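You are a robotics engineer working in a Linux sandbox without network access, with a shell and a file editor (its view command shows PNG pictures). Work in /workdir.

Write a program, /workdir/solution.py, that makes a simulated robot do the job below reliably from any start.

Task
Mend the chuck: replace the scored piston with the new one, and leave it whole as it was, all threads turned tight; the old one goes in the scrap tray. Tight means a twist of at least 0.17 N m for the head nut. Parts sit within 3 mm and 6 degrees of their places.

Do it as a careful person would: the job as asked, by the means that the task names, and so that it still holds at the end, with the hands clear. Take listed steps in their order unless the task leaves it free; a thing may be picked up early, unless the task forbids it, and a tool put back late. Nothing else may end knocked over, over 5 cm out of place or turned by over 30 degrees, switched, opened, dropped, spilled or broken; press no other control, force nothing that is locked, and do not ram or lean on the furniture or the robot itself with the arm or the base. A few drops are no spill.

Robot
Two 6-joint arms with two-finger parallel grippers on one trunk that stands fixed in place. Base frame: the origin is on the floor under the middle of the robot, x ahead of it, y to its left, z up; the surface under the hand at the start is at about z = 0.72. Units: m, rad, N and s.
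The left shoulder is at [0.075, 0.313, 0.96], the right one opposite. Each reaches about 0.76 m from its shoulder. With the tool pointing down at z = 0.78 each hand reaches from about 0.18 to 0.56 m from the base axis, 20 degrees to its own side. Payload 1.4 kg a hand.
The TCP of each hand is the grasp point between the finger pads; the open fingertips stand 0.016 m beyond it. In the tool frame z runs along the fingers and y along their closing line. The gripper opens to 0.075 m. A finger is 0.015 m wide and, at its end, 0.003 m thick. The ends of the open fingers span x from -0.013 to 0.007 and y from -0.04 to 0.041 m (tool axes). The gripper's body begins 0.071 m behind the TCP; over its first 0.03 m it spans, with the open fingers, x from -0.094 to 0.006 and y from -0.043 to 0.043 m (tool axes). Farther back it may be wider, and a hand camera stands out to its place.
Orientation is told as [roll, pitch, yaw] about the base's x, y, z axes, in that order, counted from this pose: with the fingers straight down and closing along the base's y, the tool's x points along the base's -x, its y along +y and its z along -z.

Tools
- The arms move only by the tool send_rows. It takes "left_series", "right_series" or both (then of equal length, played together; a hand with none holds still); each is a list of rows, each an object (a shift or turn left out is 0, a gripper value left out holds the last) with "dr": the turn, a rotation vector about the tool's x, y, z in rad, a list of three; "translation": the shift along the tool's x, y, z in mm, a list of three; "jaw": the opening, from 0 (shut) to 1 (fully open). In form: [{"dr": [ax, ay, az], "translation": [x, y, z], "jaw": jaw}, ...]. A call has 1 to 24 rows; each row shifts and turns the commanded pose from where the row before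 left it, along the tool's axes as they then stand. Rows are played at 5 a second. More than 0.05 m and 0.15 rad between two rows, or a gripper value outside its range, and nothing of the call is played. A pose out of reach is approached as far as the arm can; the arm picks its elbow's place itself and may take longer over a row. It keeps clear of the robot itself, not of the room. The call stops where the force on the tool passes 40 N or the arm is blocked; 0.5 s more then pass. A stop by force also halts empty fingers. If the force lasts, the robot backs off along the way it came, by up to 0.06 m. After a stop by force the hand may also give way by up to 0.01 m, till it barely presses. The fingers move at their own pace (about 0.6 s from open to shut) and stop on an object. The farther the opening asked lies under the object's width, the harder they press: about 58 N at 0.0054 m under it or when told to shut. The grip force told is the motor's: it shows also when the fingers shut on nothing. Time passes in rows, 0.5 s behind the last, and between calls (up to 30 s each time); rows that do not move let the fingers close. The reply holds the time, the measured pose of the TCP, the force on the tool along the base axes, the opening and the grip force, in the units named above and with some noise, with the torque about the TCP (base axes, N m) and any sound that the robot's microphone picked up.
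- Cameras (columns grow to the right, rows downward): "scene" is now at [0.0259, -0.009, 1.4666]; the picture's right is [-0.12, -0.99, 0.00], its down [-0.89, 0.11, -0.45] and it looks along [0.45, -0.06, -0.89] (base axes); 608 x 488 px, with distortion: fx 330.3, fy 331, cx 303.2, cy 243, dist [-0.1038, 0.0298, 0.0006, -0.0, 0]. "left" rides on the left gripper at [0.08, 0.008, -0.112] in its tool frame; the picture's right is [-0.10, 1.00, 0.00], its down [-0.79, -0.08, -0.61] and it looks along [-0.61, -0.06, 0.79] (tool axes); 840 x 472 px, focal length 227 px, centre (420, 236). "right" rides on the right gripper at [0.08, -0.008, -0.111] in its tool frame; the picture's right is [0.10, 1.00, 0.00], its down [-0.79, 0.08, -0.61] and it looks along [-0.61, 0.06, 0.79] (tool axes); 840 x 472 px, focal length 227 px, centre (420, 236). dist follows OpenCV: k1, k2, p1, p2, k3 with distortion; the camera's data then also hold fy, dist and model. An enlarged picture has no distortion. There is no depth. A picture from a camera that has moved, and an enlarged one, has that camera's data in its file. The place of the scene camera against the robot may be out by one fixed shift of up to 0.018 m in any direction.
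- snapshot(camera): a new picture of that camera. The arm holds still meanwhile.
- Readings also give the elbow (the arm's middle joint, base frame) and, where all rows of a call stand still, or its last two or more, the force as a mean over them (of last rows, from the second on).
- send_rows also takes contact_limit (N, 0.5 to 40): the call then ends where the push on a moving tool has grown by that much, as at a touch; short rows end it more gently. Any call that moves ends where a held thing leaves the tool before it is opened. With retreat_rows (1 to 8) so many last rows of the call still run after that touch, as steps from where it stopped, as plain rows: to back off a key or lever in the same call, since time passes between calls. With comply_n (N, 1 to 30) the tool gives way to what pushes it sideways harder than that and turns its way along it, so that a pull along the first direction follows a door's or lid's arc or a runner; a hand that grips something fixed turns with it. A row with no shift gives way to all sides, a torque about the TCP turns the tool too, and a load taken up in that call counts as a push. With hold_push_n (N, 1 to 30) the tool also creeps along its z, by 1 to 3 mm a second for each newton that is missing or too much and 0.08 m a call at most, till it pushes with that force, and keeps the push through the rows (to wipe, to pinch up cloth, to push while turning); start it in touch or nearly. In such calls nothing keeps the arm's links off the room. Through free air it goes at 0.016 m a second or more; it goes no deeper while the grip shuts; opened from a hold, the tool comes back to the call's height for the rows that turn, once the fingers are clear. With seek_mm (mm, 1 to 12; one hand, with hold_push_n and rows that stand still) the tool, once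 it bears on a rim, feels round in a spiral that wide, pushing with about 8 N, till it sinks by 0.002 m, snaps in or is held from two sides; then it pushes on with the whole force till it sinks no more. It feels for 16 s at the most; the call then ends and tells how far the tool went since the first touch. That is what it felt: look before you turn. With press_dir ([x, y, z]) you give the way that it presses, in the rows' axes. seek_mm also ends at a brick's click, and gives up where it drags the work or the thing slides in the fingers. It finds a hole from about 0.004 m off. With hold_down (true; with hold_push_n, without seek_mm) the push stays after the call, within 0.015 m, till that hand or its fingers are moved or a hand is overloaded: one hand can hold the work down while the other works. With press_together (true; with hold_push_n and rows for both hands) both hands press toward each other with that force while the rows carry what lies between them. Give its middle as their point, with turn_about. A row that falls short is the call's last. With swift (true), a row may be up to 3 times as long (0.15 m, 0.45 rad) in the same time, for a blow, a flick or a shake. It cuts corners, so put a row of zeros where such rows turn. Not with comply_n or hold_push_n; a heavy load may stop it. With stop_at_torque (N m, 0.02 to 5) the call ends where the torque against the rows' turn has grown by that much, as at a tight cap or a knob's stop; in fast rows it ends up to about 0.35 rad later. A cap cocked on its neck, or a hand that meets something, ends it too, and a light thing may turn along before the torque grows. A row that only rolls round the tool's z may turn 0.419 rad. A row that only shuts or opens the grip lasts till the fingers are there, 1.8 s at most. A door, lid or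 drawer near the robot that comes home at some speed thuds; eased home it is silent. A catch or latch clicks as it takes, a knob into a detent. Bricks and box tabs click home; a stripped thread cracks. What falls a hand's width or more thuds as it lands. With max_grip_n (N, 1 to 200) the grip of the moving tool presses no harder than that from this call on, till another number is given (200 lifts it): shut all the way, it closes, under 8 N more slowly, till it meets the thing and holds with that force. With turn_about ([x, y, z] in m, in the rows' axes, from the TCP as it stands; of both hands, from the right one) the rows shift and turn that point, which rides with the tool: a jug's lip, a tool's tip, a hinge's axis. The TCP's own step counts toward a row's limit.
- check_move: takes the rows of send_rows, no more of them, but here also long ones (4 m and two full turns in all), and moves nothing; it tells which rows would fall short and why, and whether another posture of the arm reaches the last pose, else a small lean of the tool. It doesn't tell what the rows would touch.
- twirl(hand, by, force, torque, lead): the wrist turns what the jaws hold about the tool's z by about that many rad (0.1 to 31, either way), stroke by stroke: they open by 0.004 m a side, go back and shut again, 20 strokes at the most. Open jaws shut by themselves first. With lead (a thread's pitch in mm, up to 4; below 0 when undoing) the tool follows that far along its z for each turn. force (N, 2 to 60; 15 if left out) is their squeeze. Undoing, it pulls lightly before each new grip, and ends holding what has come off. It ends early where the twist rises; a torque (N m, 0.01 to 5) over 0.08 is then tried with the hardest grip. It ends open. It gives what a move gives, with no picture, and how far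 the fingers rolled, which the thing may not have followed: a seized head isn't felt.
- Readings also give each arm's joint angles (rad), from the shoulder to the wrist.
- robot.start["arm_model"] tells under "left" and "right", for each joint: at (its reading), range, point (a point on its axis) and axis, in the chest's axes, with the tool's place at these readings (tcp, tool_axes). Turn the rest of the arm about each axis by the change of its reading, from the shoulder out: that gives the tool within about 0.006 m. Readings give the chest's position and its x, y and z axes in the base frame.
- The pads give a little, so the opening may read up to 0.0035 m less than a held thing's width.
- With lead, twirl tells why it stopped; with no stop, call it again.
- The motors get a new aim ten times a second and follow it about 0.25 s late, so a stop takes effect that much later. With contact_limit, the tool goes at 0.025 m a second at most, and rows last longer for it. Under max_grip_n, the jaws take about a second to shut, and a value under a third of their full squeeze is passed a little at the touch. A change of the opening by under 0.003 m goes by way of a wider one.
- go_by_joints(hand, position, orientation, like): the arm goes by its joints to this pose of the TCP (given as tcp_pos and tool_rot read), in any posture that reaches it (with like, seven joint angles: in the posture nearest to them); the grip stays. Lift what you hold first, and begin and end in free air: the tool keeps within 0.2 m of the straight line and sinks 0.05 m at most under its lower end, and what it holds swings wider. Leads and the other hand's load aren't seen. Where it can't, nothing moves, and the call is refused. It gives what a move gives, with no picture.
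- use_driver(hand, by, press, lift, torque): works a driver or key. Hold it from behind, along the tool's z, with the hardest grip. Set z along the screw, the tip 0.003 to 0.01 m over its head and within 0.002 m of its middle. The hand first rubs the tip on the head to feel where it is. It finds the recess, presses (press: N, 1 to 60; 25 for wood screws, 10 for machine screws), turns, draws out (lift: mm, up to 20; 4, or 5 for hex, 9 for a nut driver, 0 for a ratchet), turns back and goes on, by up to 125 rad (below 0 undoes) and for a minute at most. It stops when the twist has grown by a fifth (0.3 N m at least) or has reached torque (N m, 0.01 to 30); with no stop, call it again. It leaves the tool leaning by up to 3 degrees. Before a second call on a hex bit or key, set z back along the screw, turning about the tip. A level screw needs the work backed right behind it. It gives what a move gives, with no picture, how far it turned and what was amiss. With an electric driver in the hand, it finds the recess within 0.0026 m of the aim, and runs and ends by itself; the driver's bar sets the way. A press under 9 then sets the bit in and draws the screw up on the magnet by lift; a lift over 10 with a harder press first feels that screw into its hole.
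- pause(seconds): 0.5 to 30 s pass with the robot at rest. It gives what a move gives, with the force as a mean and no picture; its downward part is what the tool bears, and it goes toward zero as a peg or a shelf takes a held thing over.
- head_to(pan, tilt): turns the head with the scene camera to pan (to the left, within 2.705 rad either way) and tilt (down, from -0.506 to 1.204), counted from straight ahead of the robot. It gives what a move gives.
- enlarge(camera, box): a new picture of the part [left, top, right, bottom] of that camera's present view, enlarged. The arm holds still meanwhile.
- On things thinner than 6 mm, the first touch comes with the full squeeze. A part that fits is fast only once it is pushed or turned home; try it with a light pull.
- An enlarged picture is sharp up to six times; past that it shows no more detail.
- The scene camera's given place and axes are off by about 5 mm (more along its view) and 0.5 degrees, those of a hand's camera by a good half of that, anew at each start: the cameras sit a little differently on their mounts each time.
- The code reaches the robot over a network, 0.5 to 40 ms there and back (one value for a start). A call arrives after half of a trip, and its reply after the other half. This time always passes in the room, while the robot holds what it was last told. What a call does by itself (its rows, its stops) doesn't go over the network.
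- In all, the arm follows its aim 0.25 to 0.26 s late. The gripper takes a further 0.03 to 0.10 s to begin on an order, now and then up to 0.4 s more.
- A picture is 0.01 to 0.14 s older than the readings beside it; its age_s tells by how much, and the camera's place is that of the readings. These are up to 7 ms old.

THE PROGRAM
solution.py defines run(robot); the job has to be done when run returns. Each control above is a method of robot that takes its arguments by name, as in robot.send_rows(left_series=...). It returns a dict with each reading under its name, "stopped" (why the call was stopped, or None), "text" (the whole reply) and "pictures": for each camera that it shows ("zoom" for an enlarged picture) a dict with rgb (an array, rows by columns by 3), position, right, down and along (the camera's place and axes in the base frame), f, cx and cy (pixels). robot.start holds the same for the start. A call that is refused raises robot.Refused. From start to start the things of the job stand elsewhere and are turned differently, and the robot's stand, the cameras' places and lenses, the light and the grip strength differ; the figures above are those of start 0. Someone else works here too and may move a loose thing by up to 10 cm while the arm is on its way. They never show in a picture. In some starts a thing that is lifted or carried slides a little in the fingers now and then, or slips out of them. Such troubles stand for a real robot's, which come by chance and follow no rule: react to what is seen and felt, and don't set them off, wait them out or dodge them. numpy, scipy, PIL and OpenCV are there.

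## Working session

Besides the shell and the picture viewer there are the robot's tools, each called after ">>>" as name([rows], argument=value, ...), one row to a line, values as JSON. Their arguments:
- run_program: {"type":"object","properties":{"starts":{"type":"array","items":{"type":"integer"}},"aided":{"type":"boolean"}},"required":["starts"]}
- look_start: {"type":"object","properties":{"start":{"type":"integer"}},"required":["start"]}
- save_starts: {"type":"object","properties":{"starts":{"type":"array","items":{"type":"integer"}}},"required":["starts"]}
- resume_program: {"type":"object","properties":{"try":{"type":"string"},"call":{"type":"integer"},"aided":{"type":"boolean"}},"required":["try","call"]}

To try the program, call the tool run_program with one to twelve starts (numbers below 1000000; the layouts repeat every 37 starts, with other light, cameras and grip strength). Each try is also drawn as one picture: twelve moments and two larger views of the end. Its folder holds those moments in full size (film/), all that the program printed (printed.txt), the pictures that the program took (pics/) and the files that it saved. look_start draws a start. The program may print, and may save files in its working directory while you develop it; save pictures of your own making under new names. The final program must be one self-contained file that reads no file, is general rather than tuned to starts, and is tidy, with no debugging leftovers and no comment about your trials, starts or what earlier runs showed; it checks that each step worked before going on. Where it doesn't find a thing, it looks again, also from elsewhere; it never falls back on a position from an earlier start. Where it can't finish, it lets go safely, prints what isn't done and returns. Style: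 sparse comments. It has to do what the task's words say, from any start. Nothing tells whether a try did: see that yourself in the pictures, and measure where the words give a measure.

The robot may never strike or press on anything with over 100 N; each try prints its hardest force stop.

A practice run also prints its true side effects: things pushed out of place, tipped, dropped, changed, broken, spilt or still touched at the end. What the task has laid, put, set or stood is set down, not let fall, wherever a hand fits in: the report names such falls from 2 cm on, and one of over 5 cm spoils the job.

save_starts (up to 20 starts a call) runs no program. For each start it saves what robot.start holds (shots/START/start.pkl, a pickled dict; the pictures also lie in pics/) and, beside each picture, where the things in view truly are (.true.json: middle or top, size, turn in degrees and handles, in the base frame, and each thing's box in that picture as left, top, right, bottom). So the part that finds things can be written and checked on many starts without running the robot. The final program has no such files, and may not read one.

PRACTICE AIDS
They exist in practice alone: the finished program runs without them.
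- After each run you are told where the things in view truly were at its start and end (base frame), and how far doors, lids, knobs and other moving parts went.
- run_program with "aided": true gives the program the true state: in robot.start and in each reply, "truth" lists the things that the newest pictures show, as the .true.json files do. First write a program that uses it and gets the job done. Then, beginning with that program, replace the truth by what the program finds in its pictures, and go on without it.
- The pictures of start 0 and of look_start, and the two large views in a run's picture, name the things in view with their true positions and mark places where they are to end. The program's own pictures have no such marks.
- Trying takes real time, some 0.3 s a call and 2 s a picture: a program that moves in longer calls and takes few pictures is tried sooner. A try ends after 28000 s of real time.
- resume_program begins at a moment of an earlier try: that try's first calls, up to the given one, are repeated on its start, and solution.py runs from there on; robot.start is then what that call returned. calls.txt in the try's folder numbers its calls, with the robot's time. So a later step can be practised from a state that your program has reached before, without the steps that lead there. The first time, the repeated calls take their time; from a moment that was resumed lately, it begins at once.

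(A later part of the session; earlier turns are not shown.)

```bash
cd /workdir && cut -c1-190 runs/016_start6/out.txt | grep -v "undone\|grasp head nut" | head -230
```

```text
STEP 0 look_round [] cpu 0
chuck? [464. 188. 720.] (np.float64(0.7367602502922256), array([485.87, 229.26, 723.79]), np.float64(-90.27708079904805))
blue tray [ 404. -224.  720.] (np.float64(0.5413497295229521), array([ 414.89, -222.85,  715.71]), np.float64(90.06287448567089))
scrap tray [ 580. -224.  720.] (np.float64(0.5261034970263242), array([ 569.01, -224.79,  711.79]), np.float64(90.29168804834751))
new piston [(np.float64(0.37), 154, array([ 513., -246.,  720.])), (np.float64(0.7), 109, array([360., -86., 721.])), (np.float64(0.45), 139, array([457., 157., 719.])), (np.float64(0.31), 1
STEP 1 unscrew ['head nut'] cpu 15
  travel left [379.  73. 886.] level 740.0 clash 0 15
mount 0.8060401399019596 [ 1.05  0.25  0.28 -0.17  0.18  0.02]
  travel left [463. 233. 912.] level 740.0 clash 0 10
  fix 24 0.74 869 [ 0.45  3.57 -1.63  2.43  2.42 -0.21]
  travel left [466. 232. 886.] level 740.0 clash 0 10
  fix 26 0.77 859 [ 0.41 -0.62  0.65  0.01 -0.27 -0.18]
  travel left [466. 233. 886.] level 740.0 clash 0 17
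  fix 28 0.73 759 [-0.75 -0.95 -0.11  0.08 -0.21 -0.22]
  travel left [457. 234. 876.] level 740.0 clash 0 11
  fix 30 0.73 895 [ 1.05  0.46  2.16 -0.23 -0.47  0.03]
  travel left [465. 229. 877.] level 740.0 clash 0 16
  fix 32 0.72 807 [ 0.43 -0.07  0.26 -0.09 -0.35  0.15]
  travel left [461. 235. 897.] level 740.0 clash 0 18
  fix 34 0.73 910 [-0.26  0.32 -0.39  0.03 -0.04  0.1 ]
SWEEP [   0.   -123.46  116.54]
  travel left [486. 274. 865.] level 740.0 clash 0 17
  fix 36 0.70 580 [ 0.04 -2.   -0.13 -0.06  0.32 -0.29]
STEP 2 set_aside [] cpu 17
  spot head nut [  -2.25 -101.88    0.  ] 2.7
  travel left [384. 231. 755.] level 810.0 clash 0 32
  held 85 head nut 0.76 50 [-1.11 -0.09 -0.    0.01 -0.02 -0.  ]
  fix 86 0.69 770 [ 0.28 -0.49  0.03 -0.21 -0.19 -0.2 ]
90 put -0.2 T [384.  232.2 741.1] aim-read [-0.5  0.7 -6.7 -0.3  0.1 -0.3] F [-1.6  0.9  5.4] M [-0.06  0.01 -0.01] w 23.6 52
  see 94 head nut 15 ('0.78 75', array([383.75, 231.49, 720.  ]), array([-0.19, -0.55,  0.  , -0.02,  0.01,  0.  ]))
STEP 3 unscrew ['head nut'] cpu 18
SWEEP [   0.   -135.21   98.79]
  travel left [486. 184. 865.] level 840.0 clash 0 14
  fix 96 0.70 627 [ 0.35  0.72  0.48  0.18 -0.07  0.23]
STEP 4 set_aside [] cpu 20
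  spot head nut [ -66.25 -102.19    0.  ] 3.3
  travel left [384. 296. 755.] level 840.0 clash 0 16
  held 148 head nut 0.69 49 [-0.63 -0.04 -0.    0.   -0.02  0.  ]
  fix 149 0.74 530 [ 0.51  0.87 -0.59 -0.1   0.06  0.24]
151 put -0.7 T [384.6 295.6 740.8] aim-read [-1.5  0.2 -6.2 -0.1  0.6 -0.1] F [-0.2 -0.9  3.9] M [0.14 0.05 0.07] w 23.6 52
  see 155 head nut 15 ('0.77 75', array([384.48, 295.83, 720.  ]), array([-0.45, -0.12,  0.  ,  0.02, -0.01,  0.  ]))
STEP 5 lift_off ['jaw head'] cpu 21
LIFT jaw head 1.4110631650011973 0.0
  travel left [486. 229. 849.] level 840.0 clash 0 32
  fix 158 0.76 487 [-0.11 -0.13  0.29 -0.03  0.11 -0.02]
  fix 161 0.77 491 [ 0.38  0.49  0.09  0.06 -0.17  0.07]
163 grasp jaw head T [486.1 229.2 813.2] aim-read [-1.4 -0.5 -3.   0.1  0.4  0. ] F [0.  1.4 1.1] M [0.03 0.05 0.01] w 44.1 52
164 lifted T [485.3 228.6 852.3] aim-read [ 4.4  0.3 13.3 -0.  -1.8 -0. ] F [-0.1 -0.1 -5.1] M [ 0.04 -0.08  0.01] w 44.1 52
  held 165 jaw head 0.77 229 [-0.16 -0.04 -0.5  -0.13 -0.01  0.11]
STEP 6 set_aside [] cpu 21
  spot jaw head [-146.48  -54.58    0.  ] 3.7
  travel left [432. 376. 756.] level 840.0 clash 0 24
  held 167 jaw head 0.79 228 [-0.25  0.15  3.9  -0.23 -1.07 -0.01]
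  fix 168 0.68 649 [ 0.25 -0.29 -1.94 -0.25  0.23  0.09]
169 put 0.2 T [433.7 375.9 745.9] aim-read [ 0.9  0.4 -3.   0.1 -0.1 -0.1] F [-7.1 -1.9  2.8] M [0.05 0.14 0.02] w 44.1 52
  see 173 jaw head 15 ('0.81 254', array([433.47, 375.47, 720.93]), array([-0.08, -0.57,  0.93,  0.  ,  0.03,  0.02]))
STEP 7 lift_off ['guide bush'] cpu 22
LIFT guide bush 0.0 8.0
  travel left [484. 230. 850.] level 840.0 clash 0 12
  fix 175 0.71 705 [-0.51 -2.05  0.05 -0.07  0.31 -0.33]
  fix 179 0.69 673 [ 0.51  1.98  0.18  0.06 -0.18  0.18]
181 grasp guide bush T [484.3 229.8 810.8] aim-read [-1.7 -0.9 -3.9 -0.2  0.3 -0. ] F [0.2 1.1 1.7] M [0.01 0.04 0.  ] w 24.3 53
182 lifted T [484.  229.8 856.8] aim-read [ 1.4 -0.5  6.  -0.1 -0.8 -0.1] F [ 1.4 -1.  -2. ] M [-0.01 -0.04  0.02] w 24.3 52
  held 183 guide bush 0.55 80 [-0.43 -0.12  0.42  0.01 -0.03 -0.  ]
STEP 8 set_aside [] cpu 22
  spot guide bush [  61.75 -101.57    0.  ] 3.1
  travel left [382. 169. 759.] level 840.0 clash 0 15
  held 185 guide bush 0.58 80 [-0.16 -0.03  0.23 -0.   -0.04  0.  ]
  fix 186 0.72 534 [-0.27 -0.07  0.64  0.3   0.11 -0.01]
188 put -1.0 T [382.6 169.1 743.9] aim-read [-1.2  0.2 -6.   0.2 -0.1  0.3] F [-0.2 -0.1  3.9] M [-0.04  0.02  0.  ] w 24.3 52
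  see 192 guide bush 15 ('0.70 107', array([384.  , 167.68, 719.95]), array([-0.15,  0.25, -0.05, -0.04, -0.04,  0.  ]))
STEP 9 lift_off ['gasket'] cpu 23
LIFT gasket 1.4110631650011973 0.0
  travel left [486. 229. 849.] level 840.0 clash 0 15
  fix 194 0.69 480 [ 0.58  0.64 -0.28 -0.07  0.15  0.25]
  fix 197 0.70 437 [-0.18 -0.31  0.13 -0.12  0.07  0.  ]
200 grasp gasket T [485.2 229.8 800.6] aim-read [ 0.2  0.6 -0.2  0.  -0.1  0.2] F [-1.6  0.5  0.4] M [ 0.05 -0.01 -0.01] w 46.7 52
201 lifted T [485.  229.8 847.1] aim-read [ 1.6  0.3  5.9 -0.  -0.6  0.1] F [-0.1  0.2 -1.8] M [-0.04 -0.03  0.02] w 46.7 52
  held 202 gasket 0.64 170 [-0.35 -0.06 -0.06  0.53 -0.12  0.03]
STEP 10 set_aside [] cpu 23
  spot gasket [141.52 -53.18   0.  ] 4.3
  travel left [431.  88. 749.] level 840.0 clash 0 24
  held 204 gasket 0.75 170 [ 0.02  0.02  0.06  0.34 -0.08  0.01]
  fix 205 0.71 546 [-0.08 -0.6   0.14  0.55  0.    0.04]
207 put 1.8 T [431.3  87.9 736.4] aim-read [ 1.2 -0.2 -8.  -0.2 -0.3  0.1] F [-5.2  1.6  4. ] M [-0.01 -0.13  0.04] w 46.7 52
  see 211 gasket 15 ('0.74 197', array([430.34,  86.97, 720.87]), array([-1.76, -1.07,  0.87, -0.01,  0.07, -0.1 ]))
KEPT s10 at call 211
STEP 11 lift_off ['scored piston'] cpu 24
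LIFT scored piston 0.0 14.999999999999998
  travel left [482. 230. 850.] level 840.0 clash 0 13
  fix 213 0.72 628 [ 0.12  0.29  0.69 -0.14 -0.15  0.05]
  fix 216 0.71 590 [ 0.07 -0.27 -0.15  0.03  0.06 -0.02]
218 grasp scored piston T [481.5 229.9 806.7] aim-read [-0.7  0.6 -3.   0.   0.4  0.3] F [-1.6  0.2  0.8] M [-0.02  0.01  0.02] w 8.7 52
219 lifted T [482.1 229.9 874.9] aim-read [ 0.9  0.   4.3 -0.3 -0.5  0.3] F [ 7.2 -1.4 -1.6] M [-0.02 -0.02 -0.06] w 8.7 52
  held 220 scored piston 0.69 160 [ 0.36 -0.06 -0.91  0.01 -0.   -0.  ]
STEP 12 scrap_old [] cpu 24
  spot scored piston [ 237.75 -100.72    0.  ] 1.1
  travel left [381.  -5. 774.] level 840.0 clash 0 19
  held 222 scored piston 0.70 160 [ 0.1   0.02 -0.24  0.   -0.01 -0.  ]
  fix 223 0.60 153 [-0.18 -0.15  0.67  0.41 -0.35  0.05]
225 put 1.6 T [380.9  -6.  761.3] aim-read [ 2.1 -0.9 -7.3 -0.3 -0.1  0.4] F [0.  1.6 4. ] M [0.08 0.11 0.02] w 8.7 52
  see 229 scored piston 15 ('0.71 200', array([383.94,  -8.55, 722.95]), array([ 0.37, -0.05,  2.95, -0.09,  0.04,  0.  ]))
BRING scored piston 0.0 14.999999999999998 right
  travel right [ 414. -116.  886.] level 740.0 clash 0 14
mount 0.7631704538884367 [-0.51  1.7  -1.19  0.28  0.07 -0.1 ]
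  travel right [394. 115. 912.] level 740.0 clash 0 11
  fix 237 0.75 653 [-5.02  3.06 -0.66  1.3  -0.44  1.94]
  travel right [371.  85. 887.] level 740.0 clash 0 6
  fix 239 0.73 612 [ 0.31 -0.57 -0.57  0.18 -0.14 -0.3 ]
  travel right [369.  86. 887.] level 740.0 clash 0 8
  fix 241 0.72 583 [-1.02  0.74 -0.35 -0.1   0.23 -0.42]
  travel right [442. 175. 876.] level 740.0 clash 0 7
  fix 243 0.67 655 [ 3.12 -1.88 -2.19 -0.2  -0.45  0.42]
  travel right [398. 114. 877.] level 740.0 clash 0 9
  fix 245 0.73 524 [ 0.05 -0.42  0.49 -0.06  0.05 -0.29]
  travel right [417. 146. 896.] level 740.0 clash 0 10
  fix 247 0.72 656 [-0.24  0.12  0.55 -0.03 -0.19 -0.04]
  travel right [381. -11. 800.] level 740.0 clash 0 10
  fix 249 0.64 64 [-2.19 -3.53  0.83  0.38 -0.62 -0.3 ]
  see 250 scored piston 20 ('0.70 201', array([384.67,  -7.59, 719.57]), array([ 0.72,  0.96, -3.38, -0.01, -0.03,  0.  ]))
255 grasp scored piston T [381.6  -9.8 760.1] aim-read [ 0.2 -1.6 -1.2 -0.1  0.  -0.1] F [1.1 0.6 0.3] M [-0.06  0.04  0.01] w 8.7 52
  travel right [ 565. -225.  805.] level 740.0 clash 0 13
  see 258 scrap tray 24 ('0.46 344', array([ 560.26, -226.82,  714.08]), array([-8.74, -2.03, -5.92, -0.07,  0.02, -0.24]))
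  travel right [ 557. -227.  779.] level 760.0 clash 0 5
  held 260 scored piston 0.54 162 [-0.42 -0.1   0.65  0.   -0.04 -0.  ]
  fix 261 0.00 3 [ 0.  0. -0.  0. -0.  0.]
263 put -4.2 T [ 556.5 -227.9  760.9] aim-read [-0.5  0.  -3.1  0.2  0.4  0.1] F [1.6 0.1 0.5] M [-0.04  0.02 -0.04] w 8.7 52
264 put -5.6 T [ 557.3 -227.6  759.4] aim-read [-0.1  1.5 -4.9  0.3 -0.1  0.2] F [-15.8  -2.4   3. ] M [ 0.   -0.06  0.02] w 8.7 52
  see 268 scored piston 15 ('0.50 202', array([ 562.13, -227.79,  720.24]), array([ 0.47, -0.57, -3.76, -0.16,  0.01, -0.  ]))
KEPT s12 at call 268
STEP 13 refit ['new piston'] cpu 28
BRING new piston 0.0 14.999999999999998 left
  travel left [357. -83. 797.] level 740.0 clash 0 20
  see 271 new piston 20 ('0.77 193', array([358.39, -87.5 , 721.91]), array([-1.21, -1.2 ,  1.91, -0.1 ,  0.08,  0.  ]))
274 grasp new piston T [356.  -83.9 762.8] aim-read [-1.6  0.4 -4.1  0.3  0.4  0. ] F [ 0.5 -0.4  1.2] M [ 0.02  0.02 -0.01] w 8.7 52
  travel left [482. 230. 836.] level 840.0 clash 0 23
  held 278 new piston 0.78 161 [-0.08 -0.08 -0.17  0.   -0.03 -0.  ]
  fix 279 0.72 554 [-0.01 -0.27  0.16 -0.07 -0.04 -0.15]
  lined up 280 [-0.04 -0.42 21.83  0.07 -0.07 -0.14]
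281 entered -9.2 T [482.1 230.  817.4] aim-read [-0.4 -0.  -2.8 -0.3 -0.   0.4] F [-0.1 -0.2  0.7] M [0.   0.09 0.03] w 8.7 52
282 down 0.2 T [482.  230.2 806.8] aim-read [-0.4 -0.3 -4.3 -0.2  0.2  0.3] F [-0.8 -0.2  2.2] M [ 0.    0.06 -0.02] w 8.7 52
283 pressed -0.2 T [481.5 230.7 806.5] aim-read [-12.1   1.2 -13.1   0.6   2.7  -0. ] F [ 1.5 -0.9  4.8] M [-0.01  0.05  0.1 ] w 8.7 52
  fix 287 0.73 628 [-0.46 -0.16 -0.34  0.06 -0.03 -0.  ]
STEP 14 refit ['gasket'] cpu 29
BRING gasket 1.9224440130273062 0.0 left
  travel left [430.  87. 758.] level 840.0 clash 0 15
  fix 289 0.71 540 [ 0.39 -0.8  -0.46  0.43  0.01  0.08]
  see 290 gasket 20 ('0.76 198', array([432.56,  88.81, 719.59]), array([ 2.22,  1.83, -1.29, -0.01,  0.01,  0.11]))
295 grasp gasket T [432.7  88.5 736.5] aim-read [-0.9  1.5 -5.9  0.1  0.1  0.1] F [-0.1  1.2  1.1] M [ 0.   -0.02  0.  ] w 46.7 52
  travel left [486. 229. 851.] level 840.0 clash 0 22
  held 299 gasket 0.66 172 [ 0.49  0.01 -0.42 -0.28  0.19  0.09]
  fix 300 0.76 138 [ 0.44  0.15 -0.95  0.   -0.04  0.06]
  lined up 302 [-0.16  0.04 41.76 -0.03  0.25 -0.09]
303 entered -10.3 T [485.9 229.1 831.2] aim-read [-0.2 -0.4 -1.8  0.2  0.   0.2] F [-1.8  1.6  0.6] M [ 0.03  0.03 -0.02] w 46.7 52
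304 down -0.5 T [486.6 228.7 802. ] aim-read [-1.5 -0.4 -4.1  0.3  0.3  0. ] F [-2.1  0.4  1.1] M [-0.1  -0.03 -0.01] w 46.7 52
305 pressed -1.2 T [486.  228.6 801.3] aim-read [ -8.2   0.4 -12.3  -0.2   2.1   0.2] F [-6.8  1.8  4.4] M [-0.21  0.06  0.11] w 46.7 52
  fix 309 0.70 479 [-0.83 -0.01 -0.95 -0.02 -0.26  0.03]
STEP 15 refit ['guide bush'] cpu 29
BRING guide bush 0.9204985989193664 8.0 left
  travel left [382. 169. 768.] level 840.0 clash 0 16
  fix 311 0.74 504 [ 0.11 -0.54 -0.32  0.36 -0.27  0.14]
  see 312 guide bush 20 ('0.71 107', array([384.17, 168.92, 718.78]), array([ 0.17,  1.25, -1.17, -0.03, -0.03,  0.  ]))
315 grasp guide bush T [382.3 169.6 740.9] aim-read [-1.2  1.1 -1.8  0.1  0.5 -0. ] F [-1.3  0.5  0.4] M [ 0.01 -0.02 -0.03] w 24.7 52
  travel left [484. 230. 841.] level 840.0 clash 0 14
  held 319 guide bush 0.54 80 [-0.45 -0.06 -0.35 -0.02 -0.05  0.  ]
  fix 320 0.70 630 [-0.55  0.2  -0.16 -0.11 -0.22 -0.08]
  lined up 322 [ 0.24 -0.42 26.56 -0.03 -0.24 -0.1 ]
323 entered -10.5 T [484.5 228.9 821.3] aim-read [-1.   1.2 -1.9  0.   0.3  0.2] F [ 0.3 -0.4  1. ] M [-0.01  0.04  0.03] w 24.3 52
324 down -0.6 T [484.6 229.1 807.6] aim-read [-0.9  2.8 -3.9  0.1  0.4  0. ] F [-9.4  0.9  1.6] M [-0.11 -0.04 -0.07] w 24.3 52
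325 pressed -0.9 T [484.8 228.6 807.4] aim-read [ -9.    1.6 -12.4   0.6   2.1  -0.1] F [ 7.8 -1.7  3.5] M [0.07 0.11 0.03] w 24.3 52
  fix 329 0.70 704 [-0.    1.07 -0.94 -0.05  0.01  0.16]
STEP 16 refit ['jaw head'] cpu 30
BRING jaw head 1.6167352502488452 0.0 left
  travel left [433. 375. 787.] level 840.0 clash 0 13
  fix 331 0.68 599 [ 0.67 -1.29 -1.91 -0.48 -0.23 -0.45]
  see 332 jaw head 20 ('0.81 256', array([433.84, 374.37, 719.9 ]), array([ 0.37, -1.1 , -1.03, -0.  , -0.04, -0.22]))
335 grasp jaw head T [433.3 375.3 741.3] aim-read [-1.1 -1.  -2.7 -0.2  0.2  0.1] F [-1.3  0.9 -0.9] M [-0.06  0.16  0.01] w 44.1 53
  travel left [486. 230. 855.] level 840.0 clash 0 21
  held 338 jaw head 0.78 228 [ 0.51 -0.07 -0.73 -0.1  -0.02  0.12]
  fix 339 0.72 203 [-1.57 -1.87 -1.44 -0.22 -0.37 -0.29]
  lined up 345 [ 0.14 -0.29 35.83 -0.03  0.14  0.01]
346 entered -9.3 T [485.9 228.9 836.4] aim-read [ 2.8  1.3  2.   0.6 -1.   0.1] F [ 0.8 -0.3 -2.5] M [-0.02  0.01  0.02] w 44.1 52
347 down -0.1 T [485.5 229.5 811.6] aim-read [ 2.7  0.   0.4  0.6 -0.8  0.2] F [-0.8  0.1  0.2] M [-0.08 -0.06 -0.02] w 44.1 52
348 pressed -0.5 T [485.3 229.5 811.2] aim-read [-5.3  0.3 -8.2 -0.1  1.3  0.1] F [ 2.5 -0.4  1.9] M [-0.18 -0.04 -0.01] w 44.1 52
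  fix 352 0.75 491 [ 0.9   1.08 -0.03  0.38 -0.01  0.19]
KEPT s16 at call 352
STEP 17 screw_on ['head nut'] cpu 31
SWEEP [   0.   -135.21   98.79]
  travel left [384. 296. 770.] level 840.0 clash 0 33
  fix 355 0.72 573 [-0.13 -0.41 -0.42  0.29 -0.12  0.1 ]
  see 356 head nut 20 ('0.78 75', array([384.61, 293.32, 720.  ]), array([ 0.13, -2.51, -0.01,  0.01,  0.02, -0.  ]))
  travel left [486. 185. 860.] level 840.0 clash 0 12
  held 364 head nut 0.74 49 [-2.23 -0.04 -0.    0.   -0.02  0.  ]
  fix 365 0.71 423 [ 0.06 -0.16 -0.06 -0.   -0.18 -0.05]
  lined up 371 [ 0.31  0.73 10.04 -0.01 -0.07 -0.12]
373 on stud 4.9 T [485.2 184.2 844.9] aim-read [ -6.8   3.2 -11.5   0.9   1.9   0.1] F [-9.5  0.5  2.4] M [-0.09 -0.24  0.09] w 23.6 52
374 started 4.5 T [487.  186.6 844.4] aim-read [ -7.5   2.3 -10.4   0.1   1.8   0.1] F [-1.5 -1.5  3.1] M [ 0.06 -0.21  0.15] w 23.6 52
375 pulled 2.3 T [486.7 185.6 846.7] aim-read [ 1.9  1.3 11.5  0.  -1.   0. ] F [ 8.2 -2.8 -6.5] M [ 0.12 -0.15  0.03] w 23.6 52
   TRUTH [('head nut', [0.384, 0.231, 0.729], 66.0, 0), ('head nut', [0.485, 0.183, 0.831], -143.0, 0)]
380 run down 1.30 T [485.8 184.8 844.6] aim-read [ 1.3  1.9  1.1  0.  -0.6 -0.2] F [ 6.9 -3.7  0.6] M [0.04 0.   0.11] w 24.3 10
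385 run down 1.95 T [485.9 185.3 844.4] aim-read [ 1.3  1.3  1.4 -0.3 -0.6 -0.3] F [-3.7 -0.8  0.1] M [-0.1  -0.01  0.14] w 23.9 13
392 run down 2.60 T [486.2 184.7 843.9] aim-read [ 0.9  1.9  1.9 -0.4 -0.5 -0.3] F [-2.8  0.7  0.4] M [-0.11 -0.02  0.1 ] w 23.9 14
399 run down 3.25 T [486.1 185.3 844.3] aim-read [ 1.   1.3  1.4 -0.1 -0.1 -0. ] F [10.5 -4.2 -0.4] M [0.07 0.16 0.11] w 23.9 14
405 run down 3.90 T [485.9 185.  843.9] aim-read [ 1.2  1.6  1.8 -0.  -0.5 -0.3] F [ 5.9 -3.9 -0.6] M [0.02 0.06 0.1 ] w 24.3 14
410 run down 4.55 T [486.  185.2 845.8] aim-read [ 1.1  1.4 -0.1 -0.  -0.4  0.1] F [ 9.4 -3.1  0. ] M [-0.05  0.18  0.09] w 24.3 14
415 run down 5.20 T [486.2 184.7 844.8] aim-read [ 0.8  1.6  0.9 -0.3 -0.6 -0.2] F [ 4.9 -2.5  2.6] M [-0.1  -0.06  0.11] w 23.6 12
421 run down 5.85 False T [485.4 184.9 843.3] aim-read [ 1.7  1.8  2.5 -0.1 -0.6 -0.2] F [-8.7  1.5 -1.5] M [-0.03 -0.19  0.11] w 23.6 13
   TRUTH [('head nut', [0.384, 0.231, 0.729], 66.0, 0), ('head nut', [0.485, 0.183, 0.826], 153.0, 0)]
427 run down 6.50 False T [486.  185.6 843.3] aim-read [ 1.1  1.   2.4  0.2 -0.4 -0.7] F [-6.6  0.6  0.7] M [ 0.06 -0.11  0.2 ] w 24.3 10
   TRUTH [('head nut', [0.384, 0.231, 0.729], 66.0, 0), ('head nut', [0.485, 0.183, 0.826], 71.0, 0)]
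433 run down 7.15 False T [487.  185.9 844.2] aim-read [ 0.1  0.6  1.6 -0.1 -0.4 -0.8] F [ 7.3 -3.6 -0.4] M [-0.09  0.04  0.19] w 23.9 13
   TRUTH [('head nut', [0.384, 0.231, 0.729], 66.0, 0), ('head nut', [0.485, 0.183, 0.826], 69.0, 0)]
439 run down 7.80 False T [486.  185.2 843.3] aim-read [ 1.1  1.5  2.4  0.4 -0.6 -0.8] F [ 4.  -2.6  0.2] M [-0.01  0.06  0.18] w 23.9 12
   TRUTH [('head nut', [0.384, 0.231, 0.729], 66.0, 0), ('head nut', [0.485, 0.183, 0.826], 67.0, 0)]
446 run down 8.45 False T [485.8 185.4 843.8] aim-read [ 1.3  1.3  2.  -0.2 -0.1 -0.7] F [-8.1  3.3 -0.3] M [-0.12 -0.06  0.23] w 23.9 12
   TRUTH [('head nut', [0.384, 0.231, 0.729], 66.0, 0), ('head nut', [0.485, 0.183, 0.826], 65.0, 0)]
452 run down 9.10 False T [485.1 185.1 842.9] aim-read [ 2.   1.6  2.8  0.2 -0.6 -0.4] F [-6.9  2.  -0.6] M [ 0.06 -0.11  0.29] w 23.9 11
   TRUTH [('head nut', [0.384, 0.231, 0.729], 66.0, 0), ('head nut', [0.485, 0.183, 0.826], 64.0, 0)]
  fix 455 0.72 793 [ 0.12 -0.17 -0.62  0.31 -0.11 -0.07]
461 tighten 0 T [485.5 183.7 843.6] aim-read [-0.7  1.1 -2.6  0.1  0.3 -0.6] F [-2.7 -0.6  1.4] M [ 0.09 -0.02  0.07] w 23.9 52
   TRUTH [('head nut', [0.384, 0.231, 0.729], 66.0, 0), ('head nut', [0.485, 0.183, 0.826], 64.0, 0)]
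462 tighten 1 T [485.6 184.4 843.6] aim-read [-0.7  1.3 -2.5  0.1  0.3 -1.1] F [-2.7 -0.4  0.9] M [0.2  0.02 0.17] w 23.9 52
   TRUTH [('head nut', [0.384, 0.231, 0.729], 66.0, 0), ('head nut', [0.485, 0.183, 0.826], 64.0, 0)]
463 tighten 2 T [485.5 184.3 843.5] aim-read [-0.6  1.4 -2.4  0.1  0.3 -1.6] F [-3.5 -0.3  0.8] M [0.25 0.01 0.22] w 23.9 52
   TRUTH [('head nut', [0.384, 0.231, 0.729], 66.0, 0), ('head nut', [0.485, 0.183, 0.826], 64.0, 0)]
464 tighten 3 T [485.6 184.1 843.5] aim-read [-0.6  1.6 -2.4  0.2  0.3 -1.8] F [-4.1  0.6  0.3] M [ 0.26 -0.06  0.25] w 23.9 52
   TRUTH [('head nut', [0.384, 0.231, 0.729], 66.0, 0), ('head nut', [0.485, 0.183, 0.826], 63.0, 0)]
465 tighten 4 T [485.7 184.1 843.4] aim-read [-0.7  1.6 -2.3  0.2  0.1 -2. ] F [-3.5  0.4  0.9] M [ 0.28 -0.01  0.23] w 23.9 53
   TRUTH [('head nut', [0.384, 0.231, 0.729], 66.0, 0), ('head nut', [0.485, 0.183, 0.826], 63.0, 0)]
466 tighten 5 T [486.2 184.6 843.8] aim-read [-1.   2.  -2.7  0.1  0.2 -2.2] F [ 5.3 -2.5  1.6] M [0.29 0.1  0.3 ] w 23.9 52
```

```bash
cd /workdir && tail -25 runs/016_start23/out.txt | cut -c1-220; echo ------; tail -32 runs/016_start3/out.txt | cut -c1-220
```

```text
288 put -1.6 T [442.6  28.2 742.1] aim-read [-0.3 -0.2 -5.6 -0.1  0.2 -0.2] F [-4.   2.5  2.3] M [ 0.03 -0.01 -0.01] w 24.7 55
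  see 292 guide bush 15 ('0.65 117', array([447.72,  25.18, 719.61]), array([-0.4 ,  0.96, -0.39, -0.04, -0.06, -0.  ]))
STEP 9 lift_off ['gasket'] cpu 26
LIFT gasket 4.003560901940778 -12.0
  travel left [538.  87. 850.] level 840.0 clash 0 26
  fix 295 0.75 466 [-0.    0.38 -0.71 -0.11  0.12  0.04]
  fix 298 0.68 420 [ 0.05 -0.22 -0.06 -0.04  0.06  0.07]
301 grasp gasket T [538.5  87.2 802.3] aim-read [-0.3 -0.7 -2.1 -0.2  0.1  0.1] F [2.  0.5 1.8] M [ 0.06  0.06 -0.02] w 47.0 55
302 lifted T [537.2  86.4 848.5] aim-read [ 1.9 -0.7  7.4 -0.3 -0.8 -0. ] F [-3.   0.7 -4.9] M [-0.01 -0.11 -0.02] w 47.0 54
  held 303 gasket 0.64 170 [-0.65  0.   -0.34  0.32  0.02  0.15]
STEP 10 set_aside [] cpu 26
CRASH Traceback (most recent call last):
  File "solution.py", line 1461, in run
    try: exp(s)
         ~~~^^^
  File "solution.py", line 1513, in exp
    print('STEP',k,s[0].__name__,[p.name for p in s[1:]],'cpu %.0f'%time.process_time()); s[0](*s[1:])
                                                                                          ~~~~^^^^^^^^
  File "solution.py", line 1236, in set_aside
    self.put(arm, self.free_spot(part, near, lambda T: self.stance(arm, part, T, part.in_hand)[0]))
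                  ~~~~~~~~~~~~~~^^^^^^^^^^^^^^^^^^^^^^^^^^^^^^^^^^^^^^^^^^^^^^^^^^^^^^^^^^^^^^^^^^
  File "solution.py", line 1138, in free_spot
    raise Trouble(f'there is no free place for the {part.name}')
<run_path>.Trouble: there is no free place for the gasket

------
232 grasp scored piston T [479.9 237.5 806.4] aim-read [ 0.  -0.6  1.7 -0.2 -0.1  0.1] F [ 2.6 -0.8  0.5] M [ 0.01  0.02 -0.06] w 8.6 59
233 lifted T [478.1 237.5 873.3] aim-read [ 3.4  0.3  5.8 -0.1 -1.   0.2] F [-1.7 -0.8 -2.6] M [-0.03 -0.07 -0.04] w 8.6 59
  held 234 scored piston 0.61 164 [ 0.11 -0.14 -0.78 -0.01 -0.01  0.  ]
STEP 12 scrap_old [] cpu 26
  travel left [428. -38. 804.] level 840.0 clash 0 18
  see 236 scrap tray 24 ('0.51 318', array([432.14, -41.35, 727.34]), array([ 1.34, -0.55,  7.34, -0.09, -0.1 ,  1.3 ]))
  travel left [430. -39. 774.] level 780.0 clash 0 5
  held 238 scored piston 0.51 162 [ 0.27  0.06 -0.54 -0.01 -0.01  0.  ]
247 put 9.3 T [432.7 -42.6 768.5] aim-read [ -3.7   3.  -16.8   1.2   0.5  -0.2] F [-0.1  0.1 10.9] M [0.12 0.3  0.03] w 8.6 59
  see 251 scored piston 15 ('0.55 208', array([437.24, -46.42, 731.89]), array([ 1.72, -0.91, 11.89, -0.29,  0.13,  0.  ]))
KEPT s12 at call 251
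STEP 13 refit ['new piston'] cpu 27
BRING new piston 3.314362766255047 40.0 left
  travel left [ 358. -263.  799.] level 810.0 clash 0 14
  see 253 new piston 20 ('0.36 222', array([ 377.28, -301.04,  726.97]), array([ 14.07, -28.55,   2.97,   0.  ,  -0.  ,   0.  ]))
CRASH Traceback (most recent call last):
  File "solution.py", line 1461, in run
    try: exp(s)
         ~~~^^^
  File "solution.py", line 1513, in exp
    print('STEP',k,s[0].__name__,[p.name for p in s[1:]],'cpu %.0f'%time.process_time()); s[0](*s[1:])
                                                                                          ~~~~^^^^^^^^
  File "solution.py", line 1416, in refit
    self.bring(part, self.seat_of(part), [self.arm])
    ~~~~~~~~~~^^^^^^^^^^^^^^^^^^^^^^^^^^^^^^^^^^^^^^
  File "solution.py", line 1399, in bring
    self.pick(arm, part, lean)
    ~~~~~~~~~^^^^^^^^^^^^^^^^^
  File "solution.py", line 1169, in pick
    raise Trouble(f'the {part.name} is not where it was')
sol.Trouble: the new piston is not where it was
```

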